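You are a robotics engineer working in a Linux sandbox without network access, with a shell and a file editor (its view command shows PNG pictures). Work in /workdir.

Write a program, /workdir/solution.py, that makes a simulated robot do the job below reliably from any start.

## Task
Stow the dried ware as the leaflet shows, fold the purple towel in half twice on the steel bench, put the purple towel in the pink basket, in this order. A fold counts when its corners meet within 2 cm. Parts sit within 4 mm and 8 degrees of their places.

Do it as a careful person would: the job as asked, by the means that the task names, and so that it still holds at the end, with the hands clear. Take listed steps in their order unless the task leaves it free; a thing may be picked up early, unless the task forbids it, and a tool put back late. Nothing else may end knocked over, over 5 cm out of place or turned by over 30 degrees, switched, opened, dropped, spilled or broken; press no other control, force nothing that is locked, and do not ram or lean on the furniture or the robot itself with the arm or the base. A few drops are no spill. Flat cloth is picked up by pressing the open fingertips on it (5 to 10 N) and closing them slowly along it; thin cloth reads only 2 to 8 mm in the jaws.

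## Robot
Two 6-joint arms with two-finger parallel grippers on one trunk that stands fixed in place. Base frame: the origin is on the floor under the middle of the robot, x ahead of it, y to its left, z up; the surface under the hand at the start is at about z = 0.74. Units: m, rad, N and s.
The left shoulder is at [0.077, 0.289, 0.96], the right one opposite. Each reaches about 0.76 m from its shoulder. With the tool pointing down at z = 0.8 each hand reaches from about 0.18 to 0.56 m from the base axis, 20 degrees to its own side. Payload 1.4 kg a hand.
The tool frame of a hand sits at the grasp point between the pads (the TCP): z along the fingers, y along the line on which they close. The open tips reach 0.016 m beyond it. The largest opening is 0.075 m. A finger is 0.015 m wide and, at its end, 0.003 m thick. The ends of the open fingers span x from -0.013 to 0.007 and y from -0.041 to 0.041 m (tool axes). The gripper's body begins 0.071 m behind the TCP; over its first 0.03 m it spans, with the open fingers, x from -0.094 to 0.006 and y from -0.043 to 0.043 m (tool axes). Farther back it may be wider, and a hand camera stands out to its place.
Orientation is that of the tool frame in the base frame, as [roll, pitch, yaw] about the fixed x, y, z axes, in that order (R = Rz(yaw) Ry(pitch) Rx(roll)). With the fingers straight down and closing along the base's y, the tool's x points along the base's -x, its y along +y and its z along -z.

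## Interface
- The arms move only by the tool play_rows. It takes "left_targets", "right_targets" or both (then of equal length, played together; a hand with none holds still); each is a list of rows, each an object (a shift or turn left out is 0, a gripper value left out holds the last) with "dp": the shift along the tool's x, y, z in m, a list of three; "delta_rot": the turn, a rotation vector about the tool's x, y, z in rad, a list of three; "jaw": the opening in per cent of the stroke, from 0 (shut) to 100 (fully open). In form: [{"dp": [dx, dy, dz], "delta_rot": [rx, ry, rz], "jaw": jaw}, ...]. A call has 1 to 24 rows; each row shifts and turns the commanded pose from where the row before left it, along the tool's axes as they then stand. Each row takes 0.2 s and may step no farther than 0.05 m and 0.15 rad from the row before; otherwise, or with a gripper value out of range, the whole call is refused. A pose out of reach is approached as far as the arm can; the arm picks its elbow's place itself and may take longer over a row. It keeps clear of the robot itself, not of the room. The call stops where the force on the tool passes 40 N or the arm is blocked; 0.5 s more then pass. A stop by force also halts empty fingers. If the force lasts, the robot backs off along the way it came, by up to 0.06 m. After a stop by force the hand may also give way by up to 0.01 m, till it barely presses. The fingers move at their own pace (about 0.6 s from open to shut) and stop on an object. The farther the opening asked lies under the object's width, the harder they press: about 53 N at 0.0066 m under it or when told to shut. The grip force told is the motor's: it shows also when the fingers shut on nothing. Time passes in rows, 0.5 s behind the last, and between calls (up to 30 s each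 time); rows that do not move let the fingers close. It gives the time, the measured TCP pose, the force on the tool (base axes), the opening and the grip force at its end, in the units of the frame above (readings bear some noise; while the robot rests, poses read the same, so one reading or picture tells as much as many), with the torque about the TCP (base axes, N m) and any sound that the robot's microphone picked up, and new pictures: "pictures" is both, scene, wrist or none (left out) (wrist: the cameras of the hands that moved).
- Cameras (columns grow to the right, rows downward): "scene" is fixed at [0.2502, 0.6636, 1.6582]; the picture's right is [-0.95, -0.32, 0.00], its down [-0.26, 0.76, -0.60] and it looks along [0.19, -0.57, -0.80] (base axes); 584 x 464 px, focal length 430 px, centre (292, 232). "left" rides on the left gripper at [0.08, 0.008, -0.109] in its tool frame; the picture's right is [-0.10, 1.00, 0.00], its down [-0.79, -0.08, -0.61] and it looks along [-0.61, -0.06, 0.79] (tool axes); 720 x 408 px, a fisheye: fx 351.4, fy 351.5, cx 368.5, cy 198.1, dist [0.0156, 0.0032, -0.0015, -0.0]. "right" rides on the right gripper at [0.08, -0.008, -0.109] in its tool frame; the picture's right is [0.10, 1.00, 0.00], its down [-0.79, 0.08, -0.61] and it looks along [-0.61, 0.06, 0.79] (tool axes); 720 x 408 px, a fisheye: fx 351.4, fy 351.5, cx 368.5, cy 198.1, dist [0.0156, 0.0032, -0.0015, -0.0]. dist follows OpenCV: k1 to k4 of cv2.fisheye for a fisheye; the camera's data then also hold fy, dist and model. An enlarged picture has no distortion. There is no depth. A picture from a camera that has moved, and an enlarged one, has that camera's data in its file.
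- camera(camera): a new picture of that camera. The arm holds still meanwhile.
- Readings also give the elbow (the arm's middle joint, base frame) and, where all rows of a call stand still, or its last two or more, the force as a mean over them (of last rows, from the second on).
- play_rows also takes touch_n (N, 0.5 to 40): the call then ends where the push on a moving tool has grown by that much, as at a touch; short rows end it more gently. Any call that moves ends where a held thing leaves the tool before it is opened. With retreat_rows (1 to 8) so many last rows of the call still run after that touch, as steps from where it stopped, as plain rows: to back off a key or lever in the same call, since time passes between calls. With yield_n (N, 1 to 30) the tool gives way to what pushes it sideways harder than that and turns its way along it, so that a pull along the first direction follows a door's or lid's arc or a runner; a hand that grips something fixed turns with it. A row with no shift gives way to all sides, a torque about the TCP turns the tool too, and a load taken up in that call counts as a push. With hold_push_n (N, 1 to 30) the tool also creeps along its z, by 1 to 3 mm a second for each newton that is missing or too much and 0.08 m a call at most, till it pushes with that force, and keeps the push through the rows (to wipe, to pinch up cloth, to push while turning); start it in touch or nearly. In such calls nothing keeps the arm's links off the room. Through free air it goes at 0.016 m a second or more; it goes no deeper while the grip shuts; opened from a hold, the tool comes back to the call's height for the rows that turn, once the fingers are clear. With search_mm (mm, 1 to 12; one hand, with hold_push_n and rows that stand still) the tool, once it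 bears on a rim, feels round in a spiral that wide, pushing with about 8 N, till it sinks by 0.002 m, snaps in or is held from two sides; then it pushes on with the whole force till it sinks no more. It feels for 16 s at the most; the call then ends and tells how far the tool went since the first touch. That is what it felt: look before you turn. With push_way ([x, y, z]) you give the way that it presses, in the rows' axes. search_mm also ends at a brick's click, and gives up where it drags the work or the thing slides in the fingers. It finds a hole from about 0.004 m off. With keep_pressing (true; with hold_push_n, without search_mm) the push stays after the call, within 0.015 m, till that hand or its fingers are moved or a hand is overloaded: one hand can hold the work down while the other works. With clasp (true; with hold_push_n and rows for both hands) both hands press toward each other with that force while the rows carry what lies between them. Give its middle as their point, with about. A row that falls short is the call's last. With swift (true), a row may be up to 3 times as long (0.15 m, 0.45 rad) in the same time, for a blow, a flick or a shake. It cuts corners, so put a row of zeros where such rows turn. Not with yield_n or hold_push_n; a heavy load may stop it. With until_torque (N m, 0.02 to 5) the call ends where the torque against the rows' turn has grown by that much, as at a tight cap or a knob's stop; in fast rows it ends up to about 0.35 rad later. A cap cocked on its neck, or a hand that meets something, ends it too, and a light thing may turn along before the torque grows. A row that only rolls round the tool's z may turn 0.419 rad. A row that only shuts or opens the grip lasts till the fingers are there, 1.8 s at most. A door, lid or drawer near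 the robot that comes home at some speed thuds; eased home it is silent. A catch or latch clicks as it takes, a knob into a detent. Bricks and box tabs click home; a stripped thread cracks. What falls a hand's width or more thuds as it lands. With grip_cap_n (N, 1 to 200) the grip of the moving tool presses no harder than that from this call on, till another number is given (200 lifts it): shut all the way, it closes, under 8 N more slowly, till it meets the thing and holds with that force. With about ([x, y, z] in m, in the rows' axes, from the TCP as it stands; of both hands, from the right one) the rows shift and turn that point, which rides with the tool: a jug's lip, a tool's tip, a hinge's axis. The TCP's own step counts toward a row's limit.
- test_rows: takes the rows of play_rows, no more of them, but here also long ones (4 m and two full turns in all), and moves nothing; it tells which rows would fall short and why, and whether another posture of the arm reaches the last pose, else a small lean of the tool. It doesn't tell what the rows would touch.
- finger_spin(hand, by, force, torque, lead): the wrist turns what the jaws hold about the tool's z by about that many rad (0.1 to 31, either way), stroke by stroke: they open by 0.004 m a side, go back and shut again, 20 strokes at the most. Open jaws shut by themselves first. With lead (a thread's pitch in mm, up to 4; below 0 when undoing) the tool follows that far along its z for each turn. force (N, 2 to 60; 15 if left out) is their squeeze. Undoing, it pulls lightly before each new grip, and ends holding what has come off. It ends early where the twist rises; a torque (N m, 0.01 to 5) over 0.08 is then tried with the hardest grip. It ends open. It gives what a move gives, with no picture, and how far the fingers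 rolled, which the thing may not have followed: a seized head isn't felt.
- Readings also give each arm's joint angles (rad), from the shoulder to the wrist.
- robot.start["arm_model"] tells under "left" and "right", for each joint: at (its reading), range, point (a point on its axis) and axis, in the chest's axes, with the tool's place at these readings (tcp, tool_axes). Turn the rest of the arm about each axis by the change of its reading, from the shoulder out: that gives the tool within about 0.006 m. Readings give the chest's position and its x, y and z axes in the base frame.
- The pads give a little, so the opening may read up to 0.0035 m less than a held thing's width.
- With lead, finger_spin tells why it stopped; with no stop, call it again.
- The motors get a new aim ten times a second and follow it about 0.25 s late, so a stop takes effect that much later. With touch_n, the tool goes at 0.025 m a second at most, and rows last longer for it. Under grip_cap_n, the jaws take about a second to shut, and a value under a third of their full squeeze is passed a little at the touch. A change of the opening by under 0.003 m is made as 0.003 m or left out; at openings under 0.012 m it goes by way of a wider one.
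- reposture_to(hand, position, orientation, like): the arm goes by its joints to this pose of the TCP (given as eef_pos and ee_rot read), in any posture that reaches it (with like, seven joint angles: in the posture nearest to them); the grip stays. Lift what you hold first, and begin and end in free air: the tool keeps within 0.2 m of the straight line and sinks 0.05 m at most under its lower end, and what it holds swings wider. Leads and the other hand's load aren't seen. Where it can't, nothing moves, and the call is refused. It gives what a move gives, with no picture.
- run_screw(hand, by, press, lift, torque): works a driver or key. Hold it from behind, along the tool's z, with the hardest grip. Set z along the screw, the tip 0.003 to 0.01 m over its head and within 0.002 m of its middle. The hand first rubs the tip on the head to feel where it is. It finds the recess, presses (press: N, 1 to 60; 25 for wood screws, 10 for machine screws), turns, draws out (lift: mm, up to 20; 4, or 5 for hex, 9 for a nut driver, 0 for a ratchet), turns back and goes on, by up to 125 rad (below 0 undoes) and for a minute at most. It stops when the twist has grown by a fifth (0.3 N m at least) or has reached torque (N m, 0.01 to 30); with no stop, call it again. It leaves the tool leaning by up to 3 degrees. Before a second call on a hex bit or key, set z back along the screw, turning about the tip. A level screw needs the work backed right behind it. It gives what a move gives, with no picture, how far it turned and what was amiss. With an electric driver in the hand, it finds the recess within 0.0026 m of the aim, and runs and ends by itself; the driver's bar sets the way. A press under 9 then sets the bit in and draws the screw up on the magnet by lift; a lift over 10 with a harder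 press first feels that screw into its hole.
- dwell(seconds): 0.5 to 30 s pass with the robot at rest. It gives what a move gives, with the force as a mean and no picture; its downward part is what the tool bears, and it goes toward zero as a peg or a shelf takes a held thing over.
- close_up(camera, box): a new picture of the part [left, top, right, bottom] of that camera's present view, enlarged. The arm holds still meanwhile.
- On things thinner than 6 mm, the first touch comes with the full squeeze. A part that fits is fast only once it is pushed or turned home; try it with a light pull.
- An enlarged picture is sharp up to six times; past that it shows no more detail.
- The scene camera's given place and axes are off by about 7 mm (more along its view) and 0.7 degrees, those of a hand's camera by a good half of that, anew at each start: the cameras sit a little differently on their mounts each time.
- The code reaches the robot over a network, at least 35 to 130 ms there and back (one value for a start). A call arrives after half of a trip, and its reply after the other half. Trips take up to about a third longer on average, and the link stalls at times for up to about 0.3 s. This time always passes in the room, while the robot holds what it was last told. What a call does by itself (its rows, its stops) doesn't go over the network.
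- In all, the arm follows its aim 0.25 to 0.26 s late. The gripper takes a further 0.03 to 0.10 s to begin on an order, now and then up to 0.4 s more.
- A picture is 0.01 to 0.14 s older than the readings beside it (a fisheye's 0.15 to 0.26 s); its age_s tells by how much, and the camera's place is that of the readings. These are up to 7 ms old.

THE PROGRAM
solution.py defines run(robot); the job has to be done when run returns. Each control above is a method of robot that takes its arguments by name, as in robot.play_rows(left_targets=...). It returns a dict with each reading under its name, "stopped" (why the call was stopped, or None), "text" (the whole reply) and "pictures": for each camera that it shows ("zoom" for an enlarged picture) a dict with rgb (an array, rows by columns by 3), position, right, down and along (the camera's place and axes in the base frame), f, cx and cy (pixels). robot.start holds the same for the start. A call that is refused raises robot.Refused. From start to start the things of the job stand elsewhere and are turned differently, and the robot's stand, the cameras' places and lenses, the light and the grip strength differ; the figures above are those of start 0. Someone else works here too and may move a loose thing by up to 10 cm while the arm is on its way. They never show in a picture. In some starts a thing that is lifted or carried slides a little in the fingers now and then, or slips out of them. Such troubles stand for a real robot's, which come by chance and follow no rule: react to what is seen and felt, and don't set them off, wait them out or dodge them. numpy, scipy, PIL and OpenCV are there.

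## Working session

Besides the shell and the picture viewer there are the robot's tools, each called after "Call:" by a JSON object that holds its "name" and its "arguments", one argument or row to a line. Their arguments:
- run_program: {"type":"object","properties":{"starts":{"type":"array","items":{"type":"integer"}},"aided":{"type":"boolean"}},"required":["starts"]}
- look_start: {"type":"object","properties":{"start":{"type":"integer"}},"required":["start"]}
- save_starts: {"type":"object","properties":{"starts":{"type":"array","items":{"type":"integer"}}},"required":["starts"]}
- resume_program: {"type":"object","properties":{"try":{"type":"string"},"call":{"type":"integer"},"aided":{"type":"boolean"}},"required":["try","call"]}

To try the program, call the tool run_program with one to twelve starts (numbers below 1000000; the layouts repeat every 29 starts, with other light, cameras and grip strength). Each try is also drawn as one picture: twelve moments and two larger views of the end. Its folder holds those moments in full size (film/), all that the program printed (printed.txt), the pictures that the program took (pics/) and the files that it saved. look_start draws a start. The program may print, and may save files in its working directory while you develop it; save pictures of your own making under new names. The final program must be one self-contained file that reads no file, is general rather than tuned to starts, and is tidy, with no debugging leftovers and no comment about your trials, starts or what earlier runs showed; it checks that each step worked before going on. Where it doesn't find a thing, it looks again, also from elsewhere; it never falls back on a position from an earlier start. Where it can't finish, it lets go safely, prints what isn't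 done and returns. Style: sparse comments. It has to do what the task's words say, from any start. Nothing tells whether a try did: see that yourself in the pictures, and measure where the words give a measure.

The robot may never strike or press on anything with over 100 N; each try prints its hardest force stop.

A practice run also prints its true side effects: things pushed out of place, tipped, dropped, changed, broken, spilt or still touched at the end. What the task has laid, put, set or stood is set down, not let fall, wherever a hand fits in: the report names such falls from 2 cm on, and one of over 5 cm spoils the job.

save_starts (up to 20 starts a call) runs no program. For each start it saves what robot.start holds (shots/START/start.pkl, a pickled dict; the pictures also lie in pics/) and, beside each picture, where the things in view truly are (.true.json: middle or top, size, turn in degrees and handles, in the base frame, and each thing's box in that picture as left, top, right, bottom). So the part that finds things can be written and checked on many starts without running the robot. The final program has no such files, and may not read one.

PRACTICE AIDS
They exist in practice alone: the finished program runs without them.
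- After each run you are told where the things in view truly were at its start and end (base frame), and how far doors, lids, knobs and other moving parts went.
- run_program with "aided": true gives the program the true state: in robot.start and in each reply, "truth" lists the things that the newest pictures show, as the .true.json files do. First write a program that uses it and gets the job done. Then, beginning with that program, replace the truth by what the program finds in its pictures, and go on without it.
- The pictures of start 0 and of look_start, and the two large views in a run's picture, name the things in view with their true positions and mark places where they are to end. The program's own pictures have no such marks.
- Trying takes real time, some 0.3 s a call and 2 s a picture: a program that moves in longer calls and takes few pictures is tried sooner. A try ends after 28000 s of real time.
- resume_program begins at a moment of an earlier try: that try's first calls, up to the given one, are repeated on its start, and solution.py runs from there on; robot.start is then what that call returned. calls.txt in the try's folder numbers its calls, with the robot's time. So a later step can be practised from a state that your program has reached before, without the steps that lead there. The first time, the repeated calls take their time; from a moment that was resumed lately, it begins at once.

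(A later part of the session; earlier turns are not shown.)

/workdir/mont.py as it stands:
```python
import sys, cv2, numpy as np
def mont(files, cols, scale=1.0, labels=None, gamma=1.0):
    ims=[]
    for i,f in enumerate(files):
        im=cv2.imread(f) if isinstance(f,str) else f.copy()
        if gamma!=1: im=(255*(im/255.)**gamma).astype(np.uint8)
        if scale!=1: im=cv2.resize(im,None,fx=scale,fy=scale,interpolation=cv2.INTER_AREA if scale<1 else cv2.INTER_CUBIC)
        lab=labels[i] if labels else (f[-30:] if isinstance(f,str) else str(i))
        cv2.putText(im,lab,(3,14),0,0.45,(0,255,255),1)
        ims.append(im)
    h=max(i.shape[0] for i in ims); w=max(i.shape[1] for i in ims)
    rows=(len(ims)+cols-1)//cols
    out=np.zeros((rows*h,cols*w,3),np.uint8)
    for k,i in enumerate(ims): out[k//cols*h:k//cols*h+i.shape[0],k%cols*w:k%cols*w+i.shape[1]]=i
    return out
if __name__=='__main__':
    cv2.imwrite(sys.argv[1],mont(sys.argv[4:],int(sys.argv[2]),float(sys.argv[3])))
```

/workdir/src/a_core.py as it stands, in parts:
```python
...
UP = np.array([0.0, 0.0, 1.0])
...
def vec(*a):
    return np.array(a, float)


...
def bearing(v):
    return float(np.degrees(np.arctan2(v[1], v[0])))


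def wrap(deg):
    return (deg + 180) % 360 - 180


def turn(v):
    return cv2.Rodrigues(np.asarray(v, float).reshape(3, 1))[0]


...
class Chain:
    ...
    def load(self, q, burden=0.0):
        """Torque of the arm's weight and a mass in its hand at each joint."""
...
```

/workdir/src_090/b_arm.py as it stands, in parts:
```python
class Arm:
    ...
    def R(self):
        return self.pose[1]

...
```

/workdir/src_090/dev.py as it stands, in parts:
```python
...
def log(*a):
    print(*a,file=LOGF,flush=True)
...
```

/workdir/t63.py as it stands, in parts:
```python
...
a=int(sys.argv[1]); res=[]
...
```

View /workdir/v/a.png

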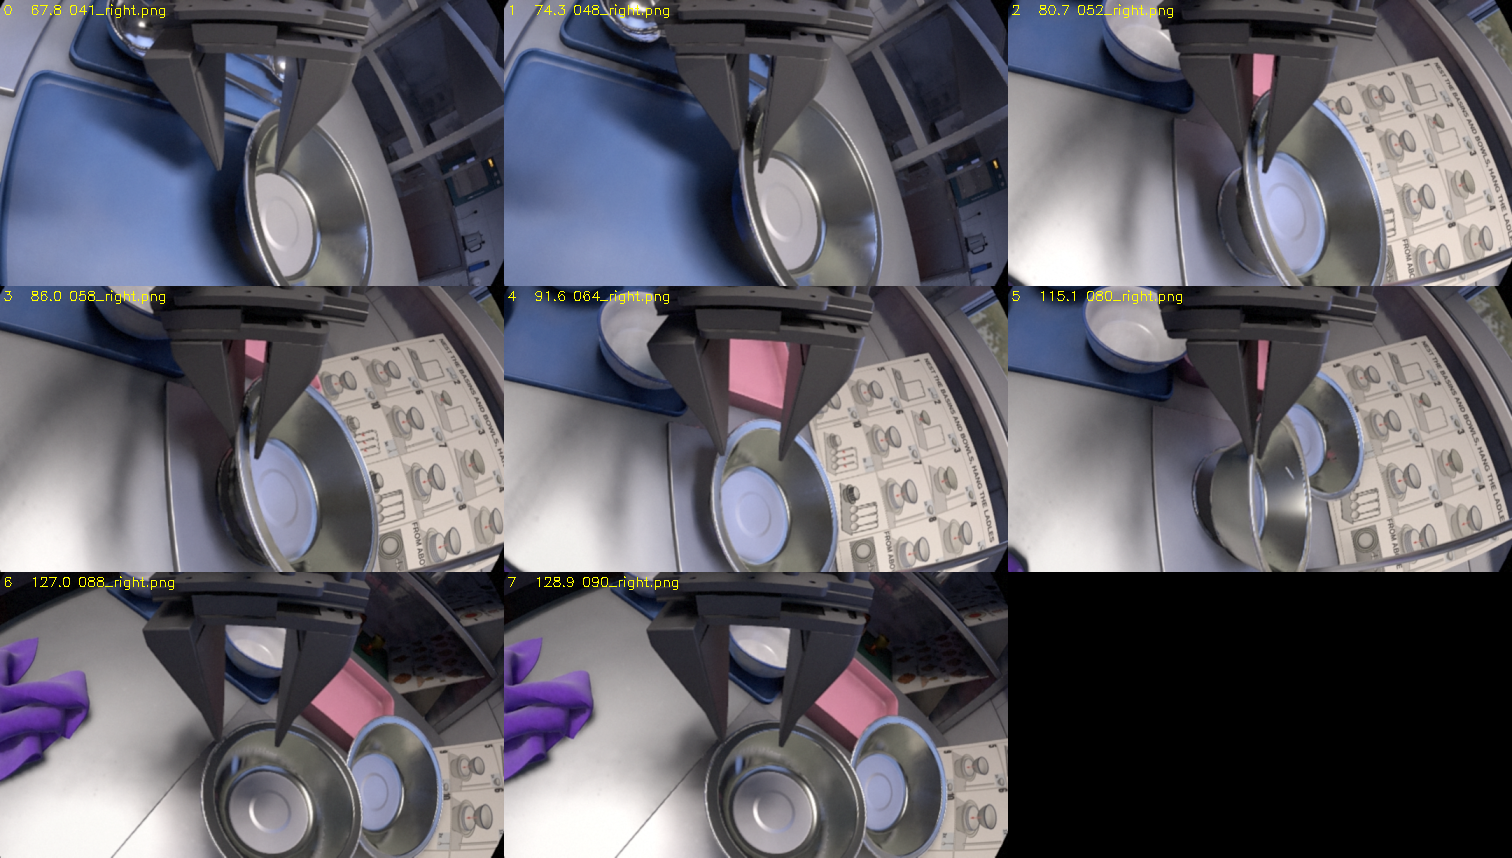

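```bash
cd /workdir && python3 - <<'E'
from off import *
import glob
P=sorted(glob.glob('runs/091_start210/pics/*.png'),key=lambda p:int(p.split('/')[-1].split('_')[0]))
C=[l.split() for l in open('runs/091_start210/calls.txt')]; cams=[c for c in C if c[3]=='camera']
P=[p for p in P if not p.split('/')[-1].startswith('000')]
ims=[]
for c,p in zip(cams,P):
    if 100<float(c[1])<116:
        im=cv2.imread(p)[::-1,::-1]; im=cv2.resize(np.ascontiguousarray((255*(im/255.)**.8).astype(np.uint8)),None,fx=.7,fy=.7,interpolation=cv2.INTER_AREA)
        cv2.putText(im,'%s %s'%(c[1],p.split('/')[-1]),(30,14),0,.45,(0,255,255),1); ims.append(im)
cv2.imwrite('v/a.png',mont(ims,3,1))
E
cat > t102.py <<'E'
import glob,re,numpy as np
n=0
for f in sorted(glob.glob('runs/0[5-9]*/log.txt')):
    L=open(f).read().split('DONE1')[0]
    for blk in re.split(r'(?=^plan )',L,flags=re.M):
        m=re.match(r'plan (bowl|small basin|large basin) (\w+)',blk)
        if not m or 'miss' not in blk: continue
        n+=1
        ye=re.findall(r'in hand (?:yawerr \S+ )?\[(.*?)\] \[(.*?)\] \[(.*?)\] tilt (\S+) (\S+)',blk)
        ev=[]
        for i,y in enumerate(ye):
            x=np.array(y[1].split(),float); r=np.array(y[2].split(),float)
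            if np.linalg.norm(x)>5 or np.linalg.norm(r)>7: ev.append('#%d [%s] %s %s tilt %s gap %s'%(i,y[0],x,r,y[3],y[4]))
        s=re.findall(r'STOP play_rows stopped in (row \d+).*?: (the held|.{20})',blk); a=re.findall(r'AGAIN (it .*)',blk)
        if ev or s or a: print(f[5:17],m.group(1),len(ye),s,a,*ev)
print(n)
E
python3 t102.py | cut -c1-230
```

```text
050_start29/ large basin 3 [] [] #1 [0.27] [ 0.5 -2.1 -1.7] [-0.6  7.9 -0.3] tilt 6.4 gap 0.0082
050_start30/ large basin 3 [] [] #1 [0.3] [ 0.8 -0.3 -0.5] [0.8 7.8 0.7] tilt 5.3 gap 0.0067
050_start30/ bowl 17 [] [] #9 [0.52] [-4.8  0.4  1.8] [-0.1 -3.1 -0.4] tilt 94.6 gap 0.0205 #13 [0.5] [1.8 0.2 1.5] [ 0.7 -7.2  0.1] tilt 6.8 gap 0.0203 #14 [0.52] [-4.9 -0.1  1.8] [ 0.4 -3.4 -0.7] tilt 94.9 gap 0.0203
050_start35/ large basin 3 [] [] #1 [0.08 0.23] [-0.9  0.2 -1.4] [ 2.7 16.7 -0.2] tilt 12.7 gap 0.0082
050_start35/ bowl 1 [('row 4', 'the held')] []
058_start0/l large basin 3 [] [] #1 [0.29] [ 1.1  0.1 -0.4] [0.7 8.5 0.1] tilt 7.0 gap 0.0082
058_start1/l large basin 3 [] [] #1 [0.04 0.24] [0.8 2.  0.8] [ 3.4 27.6  0.8] tilt 20.3 gap 0.0073
058_start2/l large basin 3 [] [] #1 [0.28] [ 2.8 -1.1 -1.8] [ 2.   8.4 -1.9] tilt 8.1 gap 0.0068
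058_start6/l large basin 2 [('row 11', 'the force on the too')] ['it is not in the hand'] #1 [0.03 0.03 0.02] [-7.5 -0.4 -2.8] [-10.2 -23.3   1.4] tilt 21.6 gap 0.0081
058_start9/l bowl 1 [('row 5', 'the force on the too')] []
083_start130 large basin 3 [('row 5', 'the held')] [] #1 [0.21 0.23] [ 0.   1.7 -4. ] [ 1.  11.  -0.4] tilt 6.8 gap 0.0081
083_start132 large basin 1 [('row 6', 'the held')] []
083_start135 bowl 1 [('row 4', 'the held')] []
083_start136 large basin 3 [] [] #1 [0.28] [0.4 0.3 2. ] [0.5 7.  0.1] tilt 5.1 gap 0.0067
083_start136 bowl 1 [('row 4', 'the held')] []
083_start140 large basin 3 [] [] #1 [0.06 0.26] [-1.3 -0.5 -5.4] [ 2.7 23.2  3.9] tilt 15.7 gap 0.0069
083_start141 bowl 1 [('row 5', 'the held')] []
083_start141 bowl 1 [('row 5', 'the force on the too')] []
083_start141 bowl 1 [('row 5', 'the force on the too')] []
083_start141 bowl 1 [('row 4', 'the force on the too')] []
083_start141 bowl 1 [('row 5', 'the force on the too')] []
083_start141 bowl 1 [('row 5', 'the force on the too')] []
083_start141 bowl 1 [('row 5', 'the force on the too')] []
083_start141 bowl 1 [('row 5', 'the force on the too')] []
083_start141 bowl 1 [('row 5', 'the force on the too')] []
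085_start144 large basin 2 [('row 12', 'the force on the too')] ['it is not in the hand'] #1 [0.05 0.06 0.04] [-2.7  0.1 -6.5] [ 14.9 -10.    1.7] tilt 16.3 gap 0.0081
085_start145 large basin 3 [] [] #1 [0.16 0.26] [0.3 0.2 1. ] [1.3 9.  0.2] tilt 6.9 gap 0.0079
085_start146 large basin 3 [] [] #1 [0.06 0.23] [ 6.5  1.5 -4.5] [ 4.  23.1 -1.5] tilt 18.9 gap 0.0069
085_start147 large basin 3 [] [] #1 [0.06 0.26] [-0.2  0.1 -3.1] [ 2.4 25.1  2.3] tilt 17.2 gap 0.0068
085_start151 large basin 2 [('row 11', 'the force on the too')] ['it is not in the hand']
085_start153 large basin 3 [] [] #1 [0.14 0.25] [ 5.2 -0.2 -3.3] [ 1.5 10.9 -1.3] tilt 9.5 gap 0.0066
087_start156 bowl 1 [('row 5', 'the held')] []
087_start156 bowl 1 [('row 13', 'the held')] []
087_start160 large basin 3 [] [] #1 [0.07 0.25] [-0.6  0.1  0.2] [ 1.  16.2 -0.6] tilt 13.0 gap 0.0068
087_start162 large basin 3 [] [] #1 [0.26] [ 1.8 -0.9  0.3] [ 1.   8.2 -0.1] tilt 6.8 gap 0.0082
087_start163 bowl 1 [('row 5', 'the held')] []
087_start164 large basin 3 [] [] #1 [0.25] [2.7 0.  0.9] [ 1.9  8.7 -2.6] tilt 8.2 gap 0.0083
088_start168 large basin 3 [] [] #1 [0.27] [3.7 0.6 0.1] [-0.4  7.4 -0.7] tilt 6.3 gap 0.0078
088_start168 bowl 1 [('row 16', 'the held')] []
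088_start169 large basin 3 [] [] #1 [0.06 0.21] [ 1.5  2.5 -3.6] [ 4.7 26.5  0.2] tilt 20.9 gap 0.0068
088_start170 large basin 3 [] [] #1 [0.08 0.2  0.13] [ 3.9  2.8 -2.1] [-26.1  -5.7  -2.1] tilt 24.1 gap 0.0022 #2 [ 0.14  0.15 -0.02] [-0.9  3.9  0.7] [-2.1 21.5  0.2] tilt 7.3 gap 0.0022
088_start173 large basin 3 [] [] #1 [0.03 0.05 0.27] [ 3.9  0.2 -6.5] [ 0.7 36.7 -1. ] tilt 32.3 gap 0.0091 #2 [0.15 0.11 0.22] [-6.9  0.8 -8. ] [ 2.7  4.4 -3.4] tilt 5.6 gap 0.008
088_start174 large basin 3 [] [] #1 [0.07 0.18 0.23] [ 4.7 -0.3 -5.8] [ 0.3 15.6 -0.4] tilt 12.6 gap 0.0082
088_start174 bowl 1 [('row 5', 'the held')] []
088_start175 large basin 3 [] [] #1 [0.13 0.25] [-1.4 -1.4  0.5] [ 1.6 14.6  3. ] tilt 9.9 gap 0.0069
088_start176 large basin 3 [] [] #1 [0.08 0.22] [-0.5  1.1  0.6] [ 3.4 17.9 -0.5] tilt 14.8 gap 0.0068
088_start177 large basin 2 [] ['it is not in the hand']
090_start182 small basin 3 [('row 13', 'the arm was blocked ')] []
090_start189 large basin 3 [('row 3', 'the arm was blocked '), ('row 14', 'the arm was blocked ')] []
090_start191 bowl 1 [('row 8', 'the held')] []
090_start199 large basin 3 [('row 6', 'the arm was blocked ')] []
608
```

View /workdir/v/a.png

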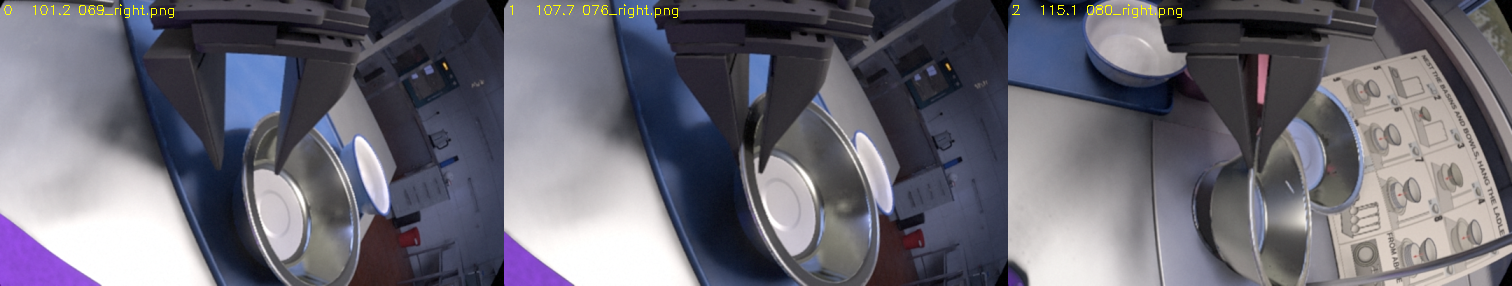

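```bash
cd /workdir && cat > t103.py <<'E'
import pickle,glob,re,numpy as np
for f in sorted(glob.glob('runs/08[3-9]*/tape.pkl')+glob.glob('runs/090*/tape.pkl')):
    s,calls=pickle.load(open(f,'rb'))
    for i,(n,k,r) in enumerate(calls):
        if r.get('time_s',0)>520: break
        if n!='play_rows': continue
        side='left' if 'left_targets' in k else 'right'
        rows=k[side+'_targets']
        if len(rows)==1 and rows[0].get('jaw')==0 and r[side+'_finger_gap']>.0015:
            out=[]; bad=False
            for n2,k2,r2 in calls[i:i+8]:
                if n2!='play_rows': out.append('pic'); continue
                p=np.array(r2[side+'_eef_pos'])
                T=[t for t in r2.get('truth',[]) if 'bowl' in t['name'] or 'basin' in t['name']]
                if not out:
                    t0=r2['time_s']; T0=min(T,key=lambda t:np.linalg.norm(t['centre']-p)) if T else None
                if not T0: break
                T=[t for t in T if t['name']==T0['name']]
                if not T: out.append('?'); continue
                t=min(T,key=lambda t:np.linalg.norm(t['centre']-p))
                out.append('%.1fs(%d) tilt %d'%(r2['time_s']-t0,len(k2.get(side+'_targets',[])),t['tilt'])+(' LEFT '+r2['stopped'][11:17] if r2['stopped'] else ''))
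                bad|=t['tilt']>8 or bool(r2['stopped'])
                if r2['stopped'] or out.count('pic')==2: break
            if bad and T0 and np.linalg.norm(T0['centre']-np.array(r[side+'_eef_pos']))<.12: print(f[5:17],T0['name'][:5],' | '.join(out[1:6]))
E
python3 t103.py
```

```text
083_start130 large 1.6s(5) tilt 4 | pic | 5.4s(13) tilt 4 | 8.7s(13) tilt 10 | pic
083_start132 large 1.6s(5) tilt 1 | pic | 4.1s(24) tilt 0 LEFT row 6 
083_start135 blue- 1.6s(5) tilt 2 | pic | 3.3s(23) tilt 1 LEFT row 4 
083_start136 blue- 1.5s(5) tilt 2 | pic | 3.5s(21) tilt 0 LEFT row 4 
083_start140 large 1.5s(5) tilt 2 | pic | 5.4s(14) tilt 1 | 8.6s(13) tilt 15 | pic
083_start141 blue- 1.5s(5) tilt 3 | pic | 3.3s(15) tilt 0 LEFT row 5 
083_start141 blue- 1.6s(5) tilt 2 | pic | 3.4s(7) tilt 2 LEFT row 5 
083_start141 blue- 1.5s(5) tilt 1 | pic | 3.4s(7) tilt 1 LEFT row 5 
085_start144 large 1.6s(5) tilt 2 | pic | 5.4s(14) tilt 1 | 8.6s(13) tilt 28 | pic
085_start146 large 1.7s(5) tilt 2 | pic | 5.6s(14) tilt 1 | 8.8s(13) tilt 19 | pic
085_start147 large 1.7s(5) tilt 0 | pic | 5.7s(14) tilt 1 | 8.9s(13) tilt 17 | pic
085_start151 large 1.6s(5) tilt 3 | pic | 5.5s(14) tilt 1 | 8.7s(13) tilt 31 | pic
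085_start153 large 1.6s(5) tilt 1 | pic | 5.4s(14) tilt 1 | 8.6s(13) tilt 9 | pic
087_start156 blue- 1.6s(5) tilt 2 | pic | 3.9s(13) tilt 0 LEFT row 5 
087_start156 blue- 1.6s(5) tilt 3 | pic | 4.7s(19) tilt 48 LEFT row 13
087_start160 large 1.5s(5) tilt 1 | pic | 5.2s(13) tilt 2 | 8.3s(13) tilt 12 | pic
087_start163 blue- 1.6s(5) tilt 2 | pic | 3.4s(21) tilt 2 LEFT row 5 
088_start168 blue- 1.6s(5) tilt 2 | pic | 5.9s(19) tilt 0 LEFT row 16
088_start169 large 1.5s(5) tilt 2 | pic | 5.4s(14) tilt 1 | 8.6s(13) tilt 20 | pic
088_start170 large 1.5s(5) tilt 1 | pic | 7.3s(24) tilt 32 | pic | 12.5s(5) tilt 17
088_start173 large 1.6s(5) tilt 3 | pic | 5.5s(14) tilt 0 | 8.7s(13) tilt 33 | pic
088_start174 large 1.6s(5) tilt 2 | pic | 5.4s(13) tilt 1 | 8.6s(13) tilt 13 | pic
088_start174 blue- 1.6s(5) tilt 2 | pic | 4.0s(17) tilt 0 LEFT row 5 
088_start175 large 1.6s(5) tilt 2 | pic | 5.2s(13) tilt 1 | 8.4s(13) tilt 11 | pic
088_start176 large 1.6s(5) tilt 2 | pic | 5.4s(14) tilt 1 | 8.6s(13) tilt 13 | pic
088_start177 large 1.6s(5) tilt 1 | pic | 5.4s(14) tilt 1 | 8.5s(13) tilt 37 | pic
090_start191 blue- 1.6s(5) tilt 1 | pic | 3.9s(18) tilt 3 LEFT row 8 
```

```bash
cd /workdir && cat > t104.py <<'E'
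import pickle,glob,re,numpy as np
exec(open('src/a_core.py').read())
np.set_printoptions(suppress=True,linewidth=200)
def pose(r,side): return vec(*r[side+'_eef_pos']),Rotation.from_euler('xyz',r[side+'_ee_rot']).as_matrix()
for f in sorted(glob.glob('runs/08[5-9]*/tape.pkl')+glob.glob('runs/090*/tape.pkl')):
    s,calls=pickle.load(open(f,'rb')); S=None
    for n,k,r in calls:
        for t in r.get('truth',[]):
            if 'stand' in t['name']: S=vec(*t['centre'][:2],.74)+(0,.1242,0)
        if S is not None: break
    for i,(n,k,r) in enumerate(calls):
        if r.get('time_s',0)>200: break
        if n!='play_rows' or 'right_targets' not in k: continue
        rows=k['right_targets']
        if len(rows)==1 and rows[0].get('jaw')==0 and r['right_finger_gap']>.0015:
            r1=calls[i+1][2]; p,R=pose(r1,'right')
            T=[t for t in r1.get('truth',[]) if 'basin' in t['name']]
            if not T: continue
            t=min(T,key=lambda t:np.linalg.norm(t['centre']-p)); name=t['name']; off=R.T@(t['centre']-p); ax=R.T@UP
            P=[]; tilt=None; rad=t['size'][0]/2
            for n2,k2,r2 in calls[i+3:i+6]:
                if n2!='play_rows': break
                for row in k2['right_targets']:
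                    p=p+R@row.get('dp',vec(0,0,0)); R=R@turn(row.get('delta_rot',vec(0,0,0))); P.append(np.r_[p+R@off-S,np.degrees(np.arccos((R@ax)[2])),bearing(R@off)])
                tt=[x for x in r2.get('truth',[]) if x['name']==name]; tilt=tt and tt[0]['tilt']; end=tt and tt[0]['centre']-S
            P=np.array(P)
            if len(P)<10: continue
            d=[np.hypot(P[:,0]-.075,P[:,1]-y)-rad for y in (-.102,-.337)]
            print(f[5:17],name[:5],'S',S[:2].round(2),'tilt',tilt,'post gaps %.0f %.0f'%(d[0].min()*1e3,d[1].min()*1e3),'row',d[0].argmin(),len(P),'zmin %.0f'%((P[5:,2].min()-t['size'][2]/2)*1e3),'spin %.0f'%wrap(P[-1,4]-P[0,4]),'maxtilt %.0f'%P[:,3].max(),'end',(end*1e3).round(0) if tt else '', 'F',r2['right_force'],'gap',r['right_finger_gap'],r['right_grip_force'])
E
python3 t104.py | sort -k2,2 -k7,7n | cut -c1-200
```

```text
Traceback (most recent call last):
  File "/workdir/t104.py", line 29, in <module>
    print(f[5:17],name[:5],'S',S[:2].round(2),'tilt',tilt,'post gaps %.0f %.0f'%(d[0].min()*1e3,d[1].min()*1e3),'row',d[0].argmin(),len(P),'zmin %.0f'%((P[5:,2].min()-t['size'][2]/2)*1e3),'spin %.0f'%wrap(P[-1,4]-P[0,4]),'maxtilt %.0f'%P[:,3].max(),'end',(end*1e3).round(0) if tt else '', 'F',r2['right_force'],'gap',r['right_finger_gap'],r['right_grip_force'])
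                                                                                                                                                                                                                                                                                                     ~~^^^^^^^^^^^^^^^
KeyError: 'right_force'
```

```bash
cd /workdir && sed -i "s/'F',r2\['right_force'\],//" t104.py && python3 t104.py | sort -k2,2 | cut -c1-200 | awk '$2=="large" || NR%4==0'
```

```text
085_start142 large S [ 0.64 -0.01] tilt 4 post gaps 7 63 row 16 24 zmin 52 spin 92 maxtilt 3 end [-5. -7. 82.] gap 0.0066 59.3
085_start143 large S [ 0.64 -0.01] tilt 6 post gaps -12 51 row 17 24 zmin 36 spin 91 maxtilt 5 end [-2. -8. 77.] gap 0.0075 58.1
085_start144 large S [0.64 0.04] tilt 1 post gaps 4 205 row 0 12 zmin 41 spin 26 maxtilt 6 end [-1. -0. 72.] gap 0.0074 51.9
085_start144 large S [0.64 0.04] tilt 28 post gaps -6 51 row 19 27 zmin 49 spin 111 maxtilt 3 end [  0. -46.  95.] gap 0.0078 51.4
085_start145 large S [ 0.6  -0.01] tilt 7 post gaps 3 57 row 18 26 zmin 59 spin 110 maxtilt 4 end [ -2. -12.  80.] gap 0.0083 52.8
085_start146 large S [0.64 0.04] tilt 19 post gaps 1 55 row 19 27 zmin 69 spin 112 maxtilt 2 end [ -2. -32.  90.] gap 0.0067 49.6
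085_start147 large S [0.6  0.04] tilt 17 post gaps -5 52 row 19 27 zmin 51 spin 112 maxtilt 2 end [ -2. -31.  86.] gap 0.0064 59.4
085_start148 large S [0.64 0.04] tilt 1 post gaps -0 59 row 19 27 zmin 40 spin 112 maxtilt 8 end [-9.  3. 79.] gap 0.0081 56.2
085_start149 large S [ 0.6  -0.06] tilt 4 post gaps -2 57 row 17 24 zmin 47 spin 89 maxtilt 1 end [-4. -6. 78.] gap 0.0065 60.2
085_start150 large S [ 0.6  -0.06] tilt 1 post gaps 6 63 row 16 24 zmin 49 spin 90 maxtilt 2 end [-3.  1. 78.] gap 0.0083 52.3
085_start151 large S [0.64 0.09] tilt 31 post gaps -3 52 row 19 27 zmin 63 spin 114 maxtilt 4 end [  0. -50.  97.] gap 0.008 52.2
085_start152 large S [ 0.6  -0.06] tilt 1 post gaps 16 70 row 16 24 zmin 58 spin 90 maxtilt 2 end [-5.  2. 79.] gap 0.0084 50.7
085_start153 large S [0.6  0.04] tilt 9 post gaps -3 52 row 19 27 zmin 56 spin 110 maxtilt 2 end [ -1. -18.  82.] gap 0.0066 56.5
087_start155 large S [ 0.6  -0.06] tilt 1 post gaps 9 66 row 16 24 zmin 47 spin 91 maxtilt 2 end [-4.  5. 75.] gap 0.0083 56.9
087_start156 large S [ 0.64 -0.01] tilt 5 post gaps -3 56 row 17 24 zmin 46 spin 89 maxtilt 3 end [-5. -8. 77.] gap 0.008 52.1
087_start157 large S [ 0.64 -0.01] tilt 5 post gaps 2 57 row 18 26 zmin 56 spin 109 maxtilt 3 end [ -4. -11.  79.] gap 0.0066 55.2
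087_start158 large S [ 0.64 -0.01] tilt 4 post gaps 7 64 row 16 24 zmin 61 spin 92 maxtilt 3 end [-5. -4. 80.] gap 0.0066 58.9
087_start159 large S [ 0.6  -0.06] tilt 2 post gaps 21 73 row 16 24 zmin 60 spin 89 maxtilt 2 end [-3. -3. 77.] gap 0.0083 52.8
087_start160 large S [0.6  0.04] tilt 12 post gaps -13 44 row 18 26 zmin 37 spin 110 maxtilt 4 end [ -1. -21.  79.] gap 0.0068 52.4
087_start161 large S [ 0.6  -0.06] tilt 3 post gaps 12 67 row 16 24 zmin 52 spin 91 maxtilt 4 end [-5. -1. 79.] gap 0.0083 59.9
087_start162 large S [0.6  0.04] tilt 7 post gaps 10 62 row 19 27 zmin 69 spin 111 maxtilt 3 end [ -2. -13.  81.] gap 0.0082 56.2
087_start163 large S [ 0.6  -0.06] tilt 2 post gaps 4 63 row 17 24 zmin 51 spin 90 maxtilt 4 end [-4. -0. 81.] gap 0.0084 52.9
087_start164 large S [0.6  0.04] tilt 8 post gaps 4 59 row 19 27 zmin 69 spin 111 maxtilt 2 end [ -3. -11.  81.] gap 0.0083 54.1
087_start165 large S [ 0.6  -0.06] tilt 2 post gaps 6 66 row 17 24 zmin 49 spin 90 maxtilt 1 end [-5.  1. 76.] gap 0.008 52.0
087_start166 large S [ 0.64 -0.01] tilt 3 post gaps -8 53 row 17 24 zmin 42 spin 90 maxtilt 6 end [-4. -7. 80.] gap 0.0078 53.7
088_start167 large S [ 0.6  -0.06] tilt 1 post gaps 8 73 row 16 24 zmin 50 spin 90 maxtilt 2 end [-4.  1. 74.] gap 0.0081 57.9
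088_start168 large S [ 0.6  -0.01] tilt 6 post gaps 0 55 row 19 27 zmin 56 spin 115 maxtilt 4 end [ -4. -14.  80.] gap 0.0082 52.1
088_start169 large S [0.64 0.04] tilt 20 post gaps -1 55 row 19 27 zmin 60 spin 111 maxtilt 2 end [ -2. -34.  88.] gap 0.0068 52.8
088_start170 large S [ 0.64 -0.01] tilt 32 post gaps 8 64 row 16 24 zmin 54 spin 90 maxtilt 1 end [-25. -80.  64.] gap 0.0065 60.2
088_start171 large S [ 0.64 -0.01] tilt 4 post gaps 7 64 row 16 24 zmin 53 spin 92 maxtilt 4 end [-5. -5. 83.] gap 0.0066 58.9
088_start172 large S [ 0.64 -0.01] tilt 5 post gaps -11 51 row 17 24 zmin 40 spin 90 maxtilt 6 end [-3. -8. 79.] gap 0.008 57.9
088_start173 large S [0.64 0.04] tilt 33 post gaps -11 47 row 19 27 zmin 51 spin 110 maxtilt 4 end [ -21. -101.   86.] gap 0.008 52.4
088_start174 large S [ 0.6  -0.01] tilt 13 post gaps 2 55 row 18 26 zmin 61 spin 110 maxtilt 2 end [ -5. -21.  85.] gap 0.0086 53.2
088_start175 large S [0.64 0.04] tilt 11 post gaps -0 54 row 18 26 zmin 65 spin 109 maxtilt 2 end [ -2. -21.  81.] gap 0.0066 49.9
088_start176 large S [0.6  0.04] tilt 13 post gaps -6 50 row 19 27 zmin 51 spin 111 maxtilt 4 end [ -2. -21.  82.] gap 0.0065 58.8
088_start177 large S [0.64 0.04] tilt 0 post gaps 21 201 row 2 11 zmin 52 spin 23 maxtilt 6 end [-1.  2. 84.] gap 0.0069 56.1
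088_start177 large S [0.64 0.04] tilt 37 post gaps -11 46 row 19 27 zmin 45 spin 113 maxtilt 4 end [-21. -97.  80.] gap 0.0081 56.0
088_start178 large S [ 0.6  -0.06] tilt 2 post gaps -0 57 row 17 24 zmin 48 spin 88 maxtilt 4 end [-5. -1. 80.] gap 0.0065 59.9
090_start182 large S [0.6  0.04] tilt 1 post gaps 7 58 row 19 28 zmin 53 spin 110 maxtilt 1 end [-13. -11.  78.] gap 0.0065 55.8
090_start189 large S [0.6  0.04] tilt 1 post gaps -4 49 row 19 28 zmin 38 spin 112 maxtilt 4 end [-14.  -8.  78.] gap 0.0067 52.0
090_start191 large S [0.6  0.04] tilt 1 post gaps 21 73 row 15 23 zmin 63 spin 89 maxtilt 2 end [-14. -10.  78.] gap 0.0066 56.6
090_start192 large S [ 0.6  -0.06] tilt 1 post gaps 10 66 row 17 25 zmin 49 spin 91 maxtilt 3 end [-15.  -6.  78.] gap 0.0082 53.5
090_start193 large S [0.6  0.04] tilt 1 post gaps 13 62 row 18 27 zmin 66 spin 111 maxtilt 3 end [-13. -12.  77.] gap 0.0084 53.9
090_start194 large S [ 0.6  -0.06] tilt 1 post gaps 19 71 row 17 25 zmin 52 spin 89 maxtilt 4 end [-18.  -3.  80.] gap 0.0086 51.7
090_start195 large S [ 0.64 -0.01] tilt 1 post gaps 1 59 row 17 25 zmin 41 spin 90 maxtilt 4 end [-15.  -6.  84.] gap 0.008 53.3
090_start196 large S [ 0.6  -0.06] tilt 1 post gaps 18 71 row 17 25 zmin 50 spin 91 maxtilt 4 end [-18.  -2.  79.] gap 0.0084 57.8
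090_start197 large S [ 0.6  -0.01] tilt 2 post gaps 10 60 row 18 27 zmin 54 spin 112 maxtilt 5 end [-17. -11.  78.] gap 0.0084 52.2
090_start198 large S [0.64 0.04] tilt 1 post gaps 9 61 row 19 28 zmin 61 spin 111 maxtilt 2 end [-13.  -9.  77.] gap 0.0068 52.3
090_start199 large S [ 0.64 -0.01] tilt 2 post gaps 10 60 row 19 28 zmin 56 spin 110 maxtilt 2 end [-16.  -5.  77.] gap 0.0065 60.1
090_start200 large S [ 0.64 -0.01] tilt 1 post gaps 10 58 row 18 27 zmin 60 spin 114 maxtilt 4 end [-16.  -8.  77.] gap 0.0066 59.3
085_start143 small S [ 0.64 -0.01] tilt 1 post gaps 38 185 row 26 30 zmin 55 spin 112 maxtilt 8 end [ -2.  -0. 101.] gap 0.0068 58.0
085_start148 small S [0.64 0.04] tilt 1 post gaps 38 185 row 26 30 zmin 60 spin 114 maxtilt 7 end [ -3.  -0. 100.] gap 0.0069 56.2
085_start152 small S [ 0.6  -0.06] tilt 2 post gaps 62 207 row 25 29 zmin 72 spin 113 maxtilt 4 end [ -1.   3. 102.] gap 0.0081 50.6
087_start157 small S [ 0.64 -0.01] tilt 1 post gaps 56 198 row 25 29 zmin 72 spin 107 maxtilt 4 end [ -3.  -0. 104.] gap 0.0084 54.6
087_start161 small S [ 0.6  -0.06] tilt 1 post gaps 58 205 row 25 29 zmin 70 spin 112 maxtilt 4 end [ -5.   1. 103.] gap 0.0083 59.5
087_start165 small S [ 0.6  -0.06] tilt 1 post gaps 50 199 row 25 29 zmin 70 spin 114 maxtilt 4 end [ -4.  -1. 102.] gap 0.0084 52.4
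088_start169 small S [0.64 0.04] tilt 1 post gaps 50 187 row 30 34 zmin 71 spin 132 maxtilt 3 end [ -4.   3. 100.] gap 0.0082 52.3
088_start174 small S [ 0.6  -0.01] tilt 0 post gaps 64 193 row 29 33 zmin 72 spin 132 maxtilt 4 end [ -3.  -1. 102.] gap 0.0082 52.6
088_start178 small S [ 0.6  -0.06] tilt 1 post gaps 46 192 row 25 29 zmin 64 spin 108 maxtilt 5 end [ -5.   1. 102.] gap 0.0068 60.1
090_start192 small S [ 0.6  -0.06] tilt 1 post gaps 51 195 row 25 29 zmin 73 spin 113 maxtilt 4 end [-16.  -6. 103.] gap 0.0082 53.4
090_start196 small S [ 0.6  -0.06] tilt 1 post gaps 56 199 row 25 29 zmin 78 spin 112 maxtilt 3 end [-16.  -5. 103.] gap 0.0082 57.9
090_start200 small S [ 0.64 -0.01] tilt 1 post gaps 60 193 row 26 30 zmin 77 spin 117 maxtilt 5 end [-15.  -3. 100.] gap 0.0082 58.8
```

```bash
cd /workdir && cat src/h_main.py; cat > t105.py <<'E'
import glob,re,numpy as np
v=[]
for f in sorted(glob.glob('runs/08[3-9]*/log.txt')+glob.glob('runs/090*/log.txt')):
    L=open(f).read().split('DONE1')[0].split('\n')
    for a,b in zip(L,L[1:]):
        if a.startswith('   measure s') and b.startswith('   measure l'): v.append((float(b.split()[2]),float(a.split()[2]),f[5:17]))
v.sort(); print(len(v),v[:10],v[len(v)//2])
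E
python3 t105.py
```

```text
STEPS = (("stacking the basins and bowls", Stacking), ("hanging the ladles", Hanging),
         ("folding the towel and putting it in the basket", Folding))


def surveyed(body):
    for swing in (0, 12, -12):
        with suppress(Again):
            room = Room(body)
            room.survey(swing)
            return room
    raise GiveUp("the stand and the ware were not found")


def clear_hands(room):
    job = Job(room)
    for arm in sorted(room.body.arms, key=lambda arm: arm.p[2]):
        if arm.p[2] < 0.86:
            job.withdraw(arm)
        with suppress(Again):
            job.park(arm, jaw=OPEN)


def run(robot):
    body, room, steps = Robot(robot), None, list(STEPS)
    try:
        room = surveyed(body)
        while steps:
            steps[0][1](room).run()
            steps.pop(0)
        print("Done: the ware is stowed, and the towel lies folded in the basket.")
    except (GiveUp, Again) as why:
        print(f"Stopped, because {why}. Not done: {'; '.join(name for name, _ in steps)}.")
    if room:
        clear_hands(room)
169 [(0.11, 0.32, '088_start168'), (0.18, 0.23, '085_start152'), (0.19, 0.23, '085_start152'), (0.19, 0.23, '085_start152'), (0.22, 0.21, '088_start178'), (0.22, 0.23, '087_start165'), (0.22, 0.23, '087_start165'), (0.22, 0.24, '083_start137'), (0.22, 0.24, '090_start194'), (0.22, 0.25, '088_start174')] (0.28, 0.29, '087_start164')
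```

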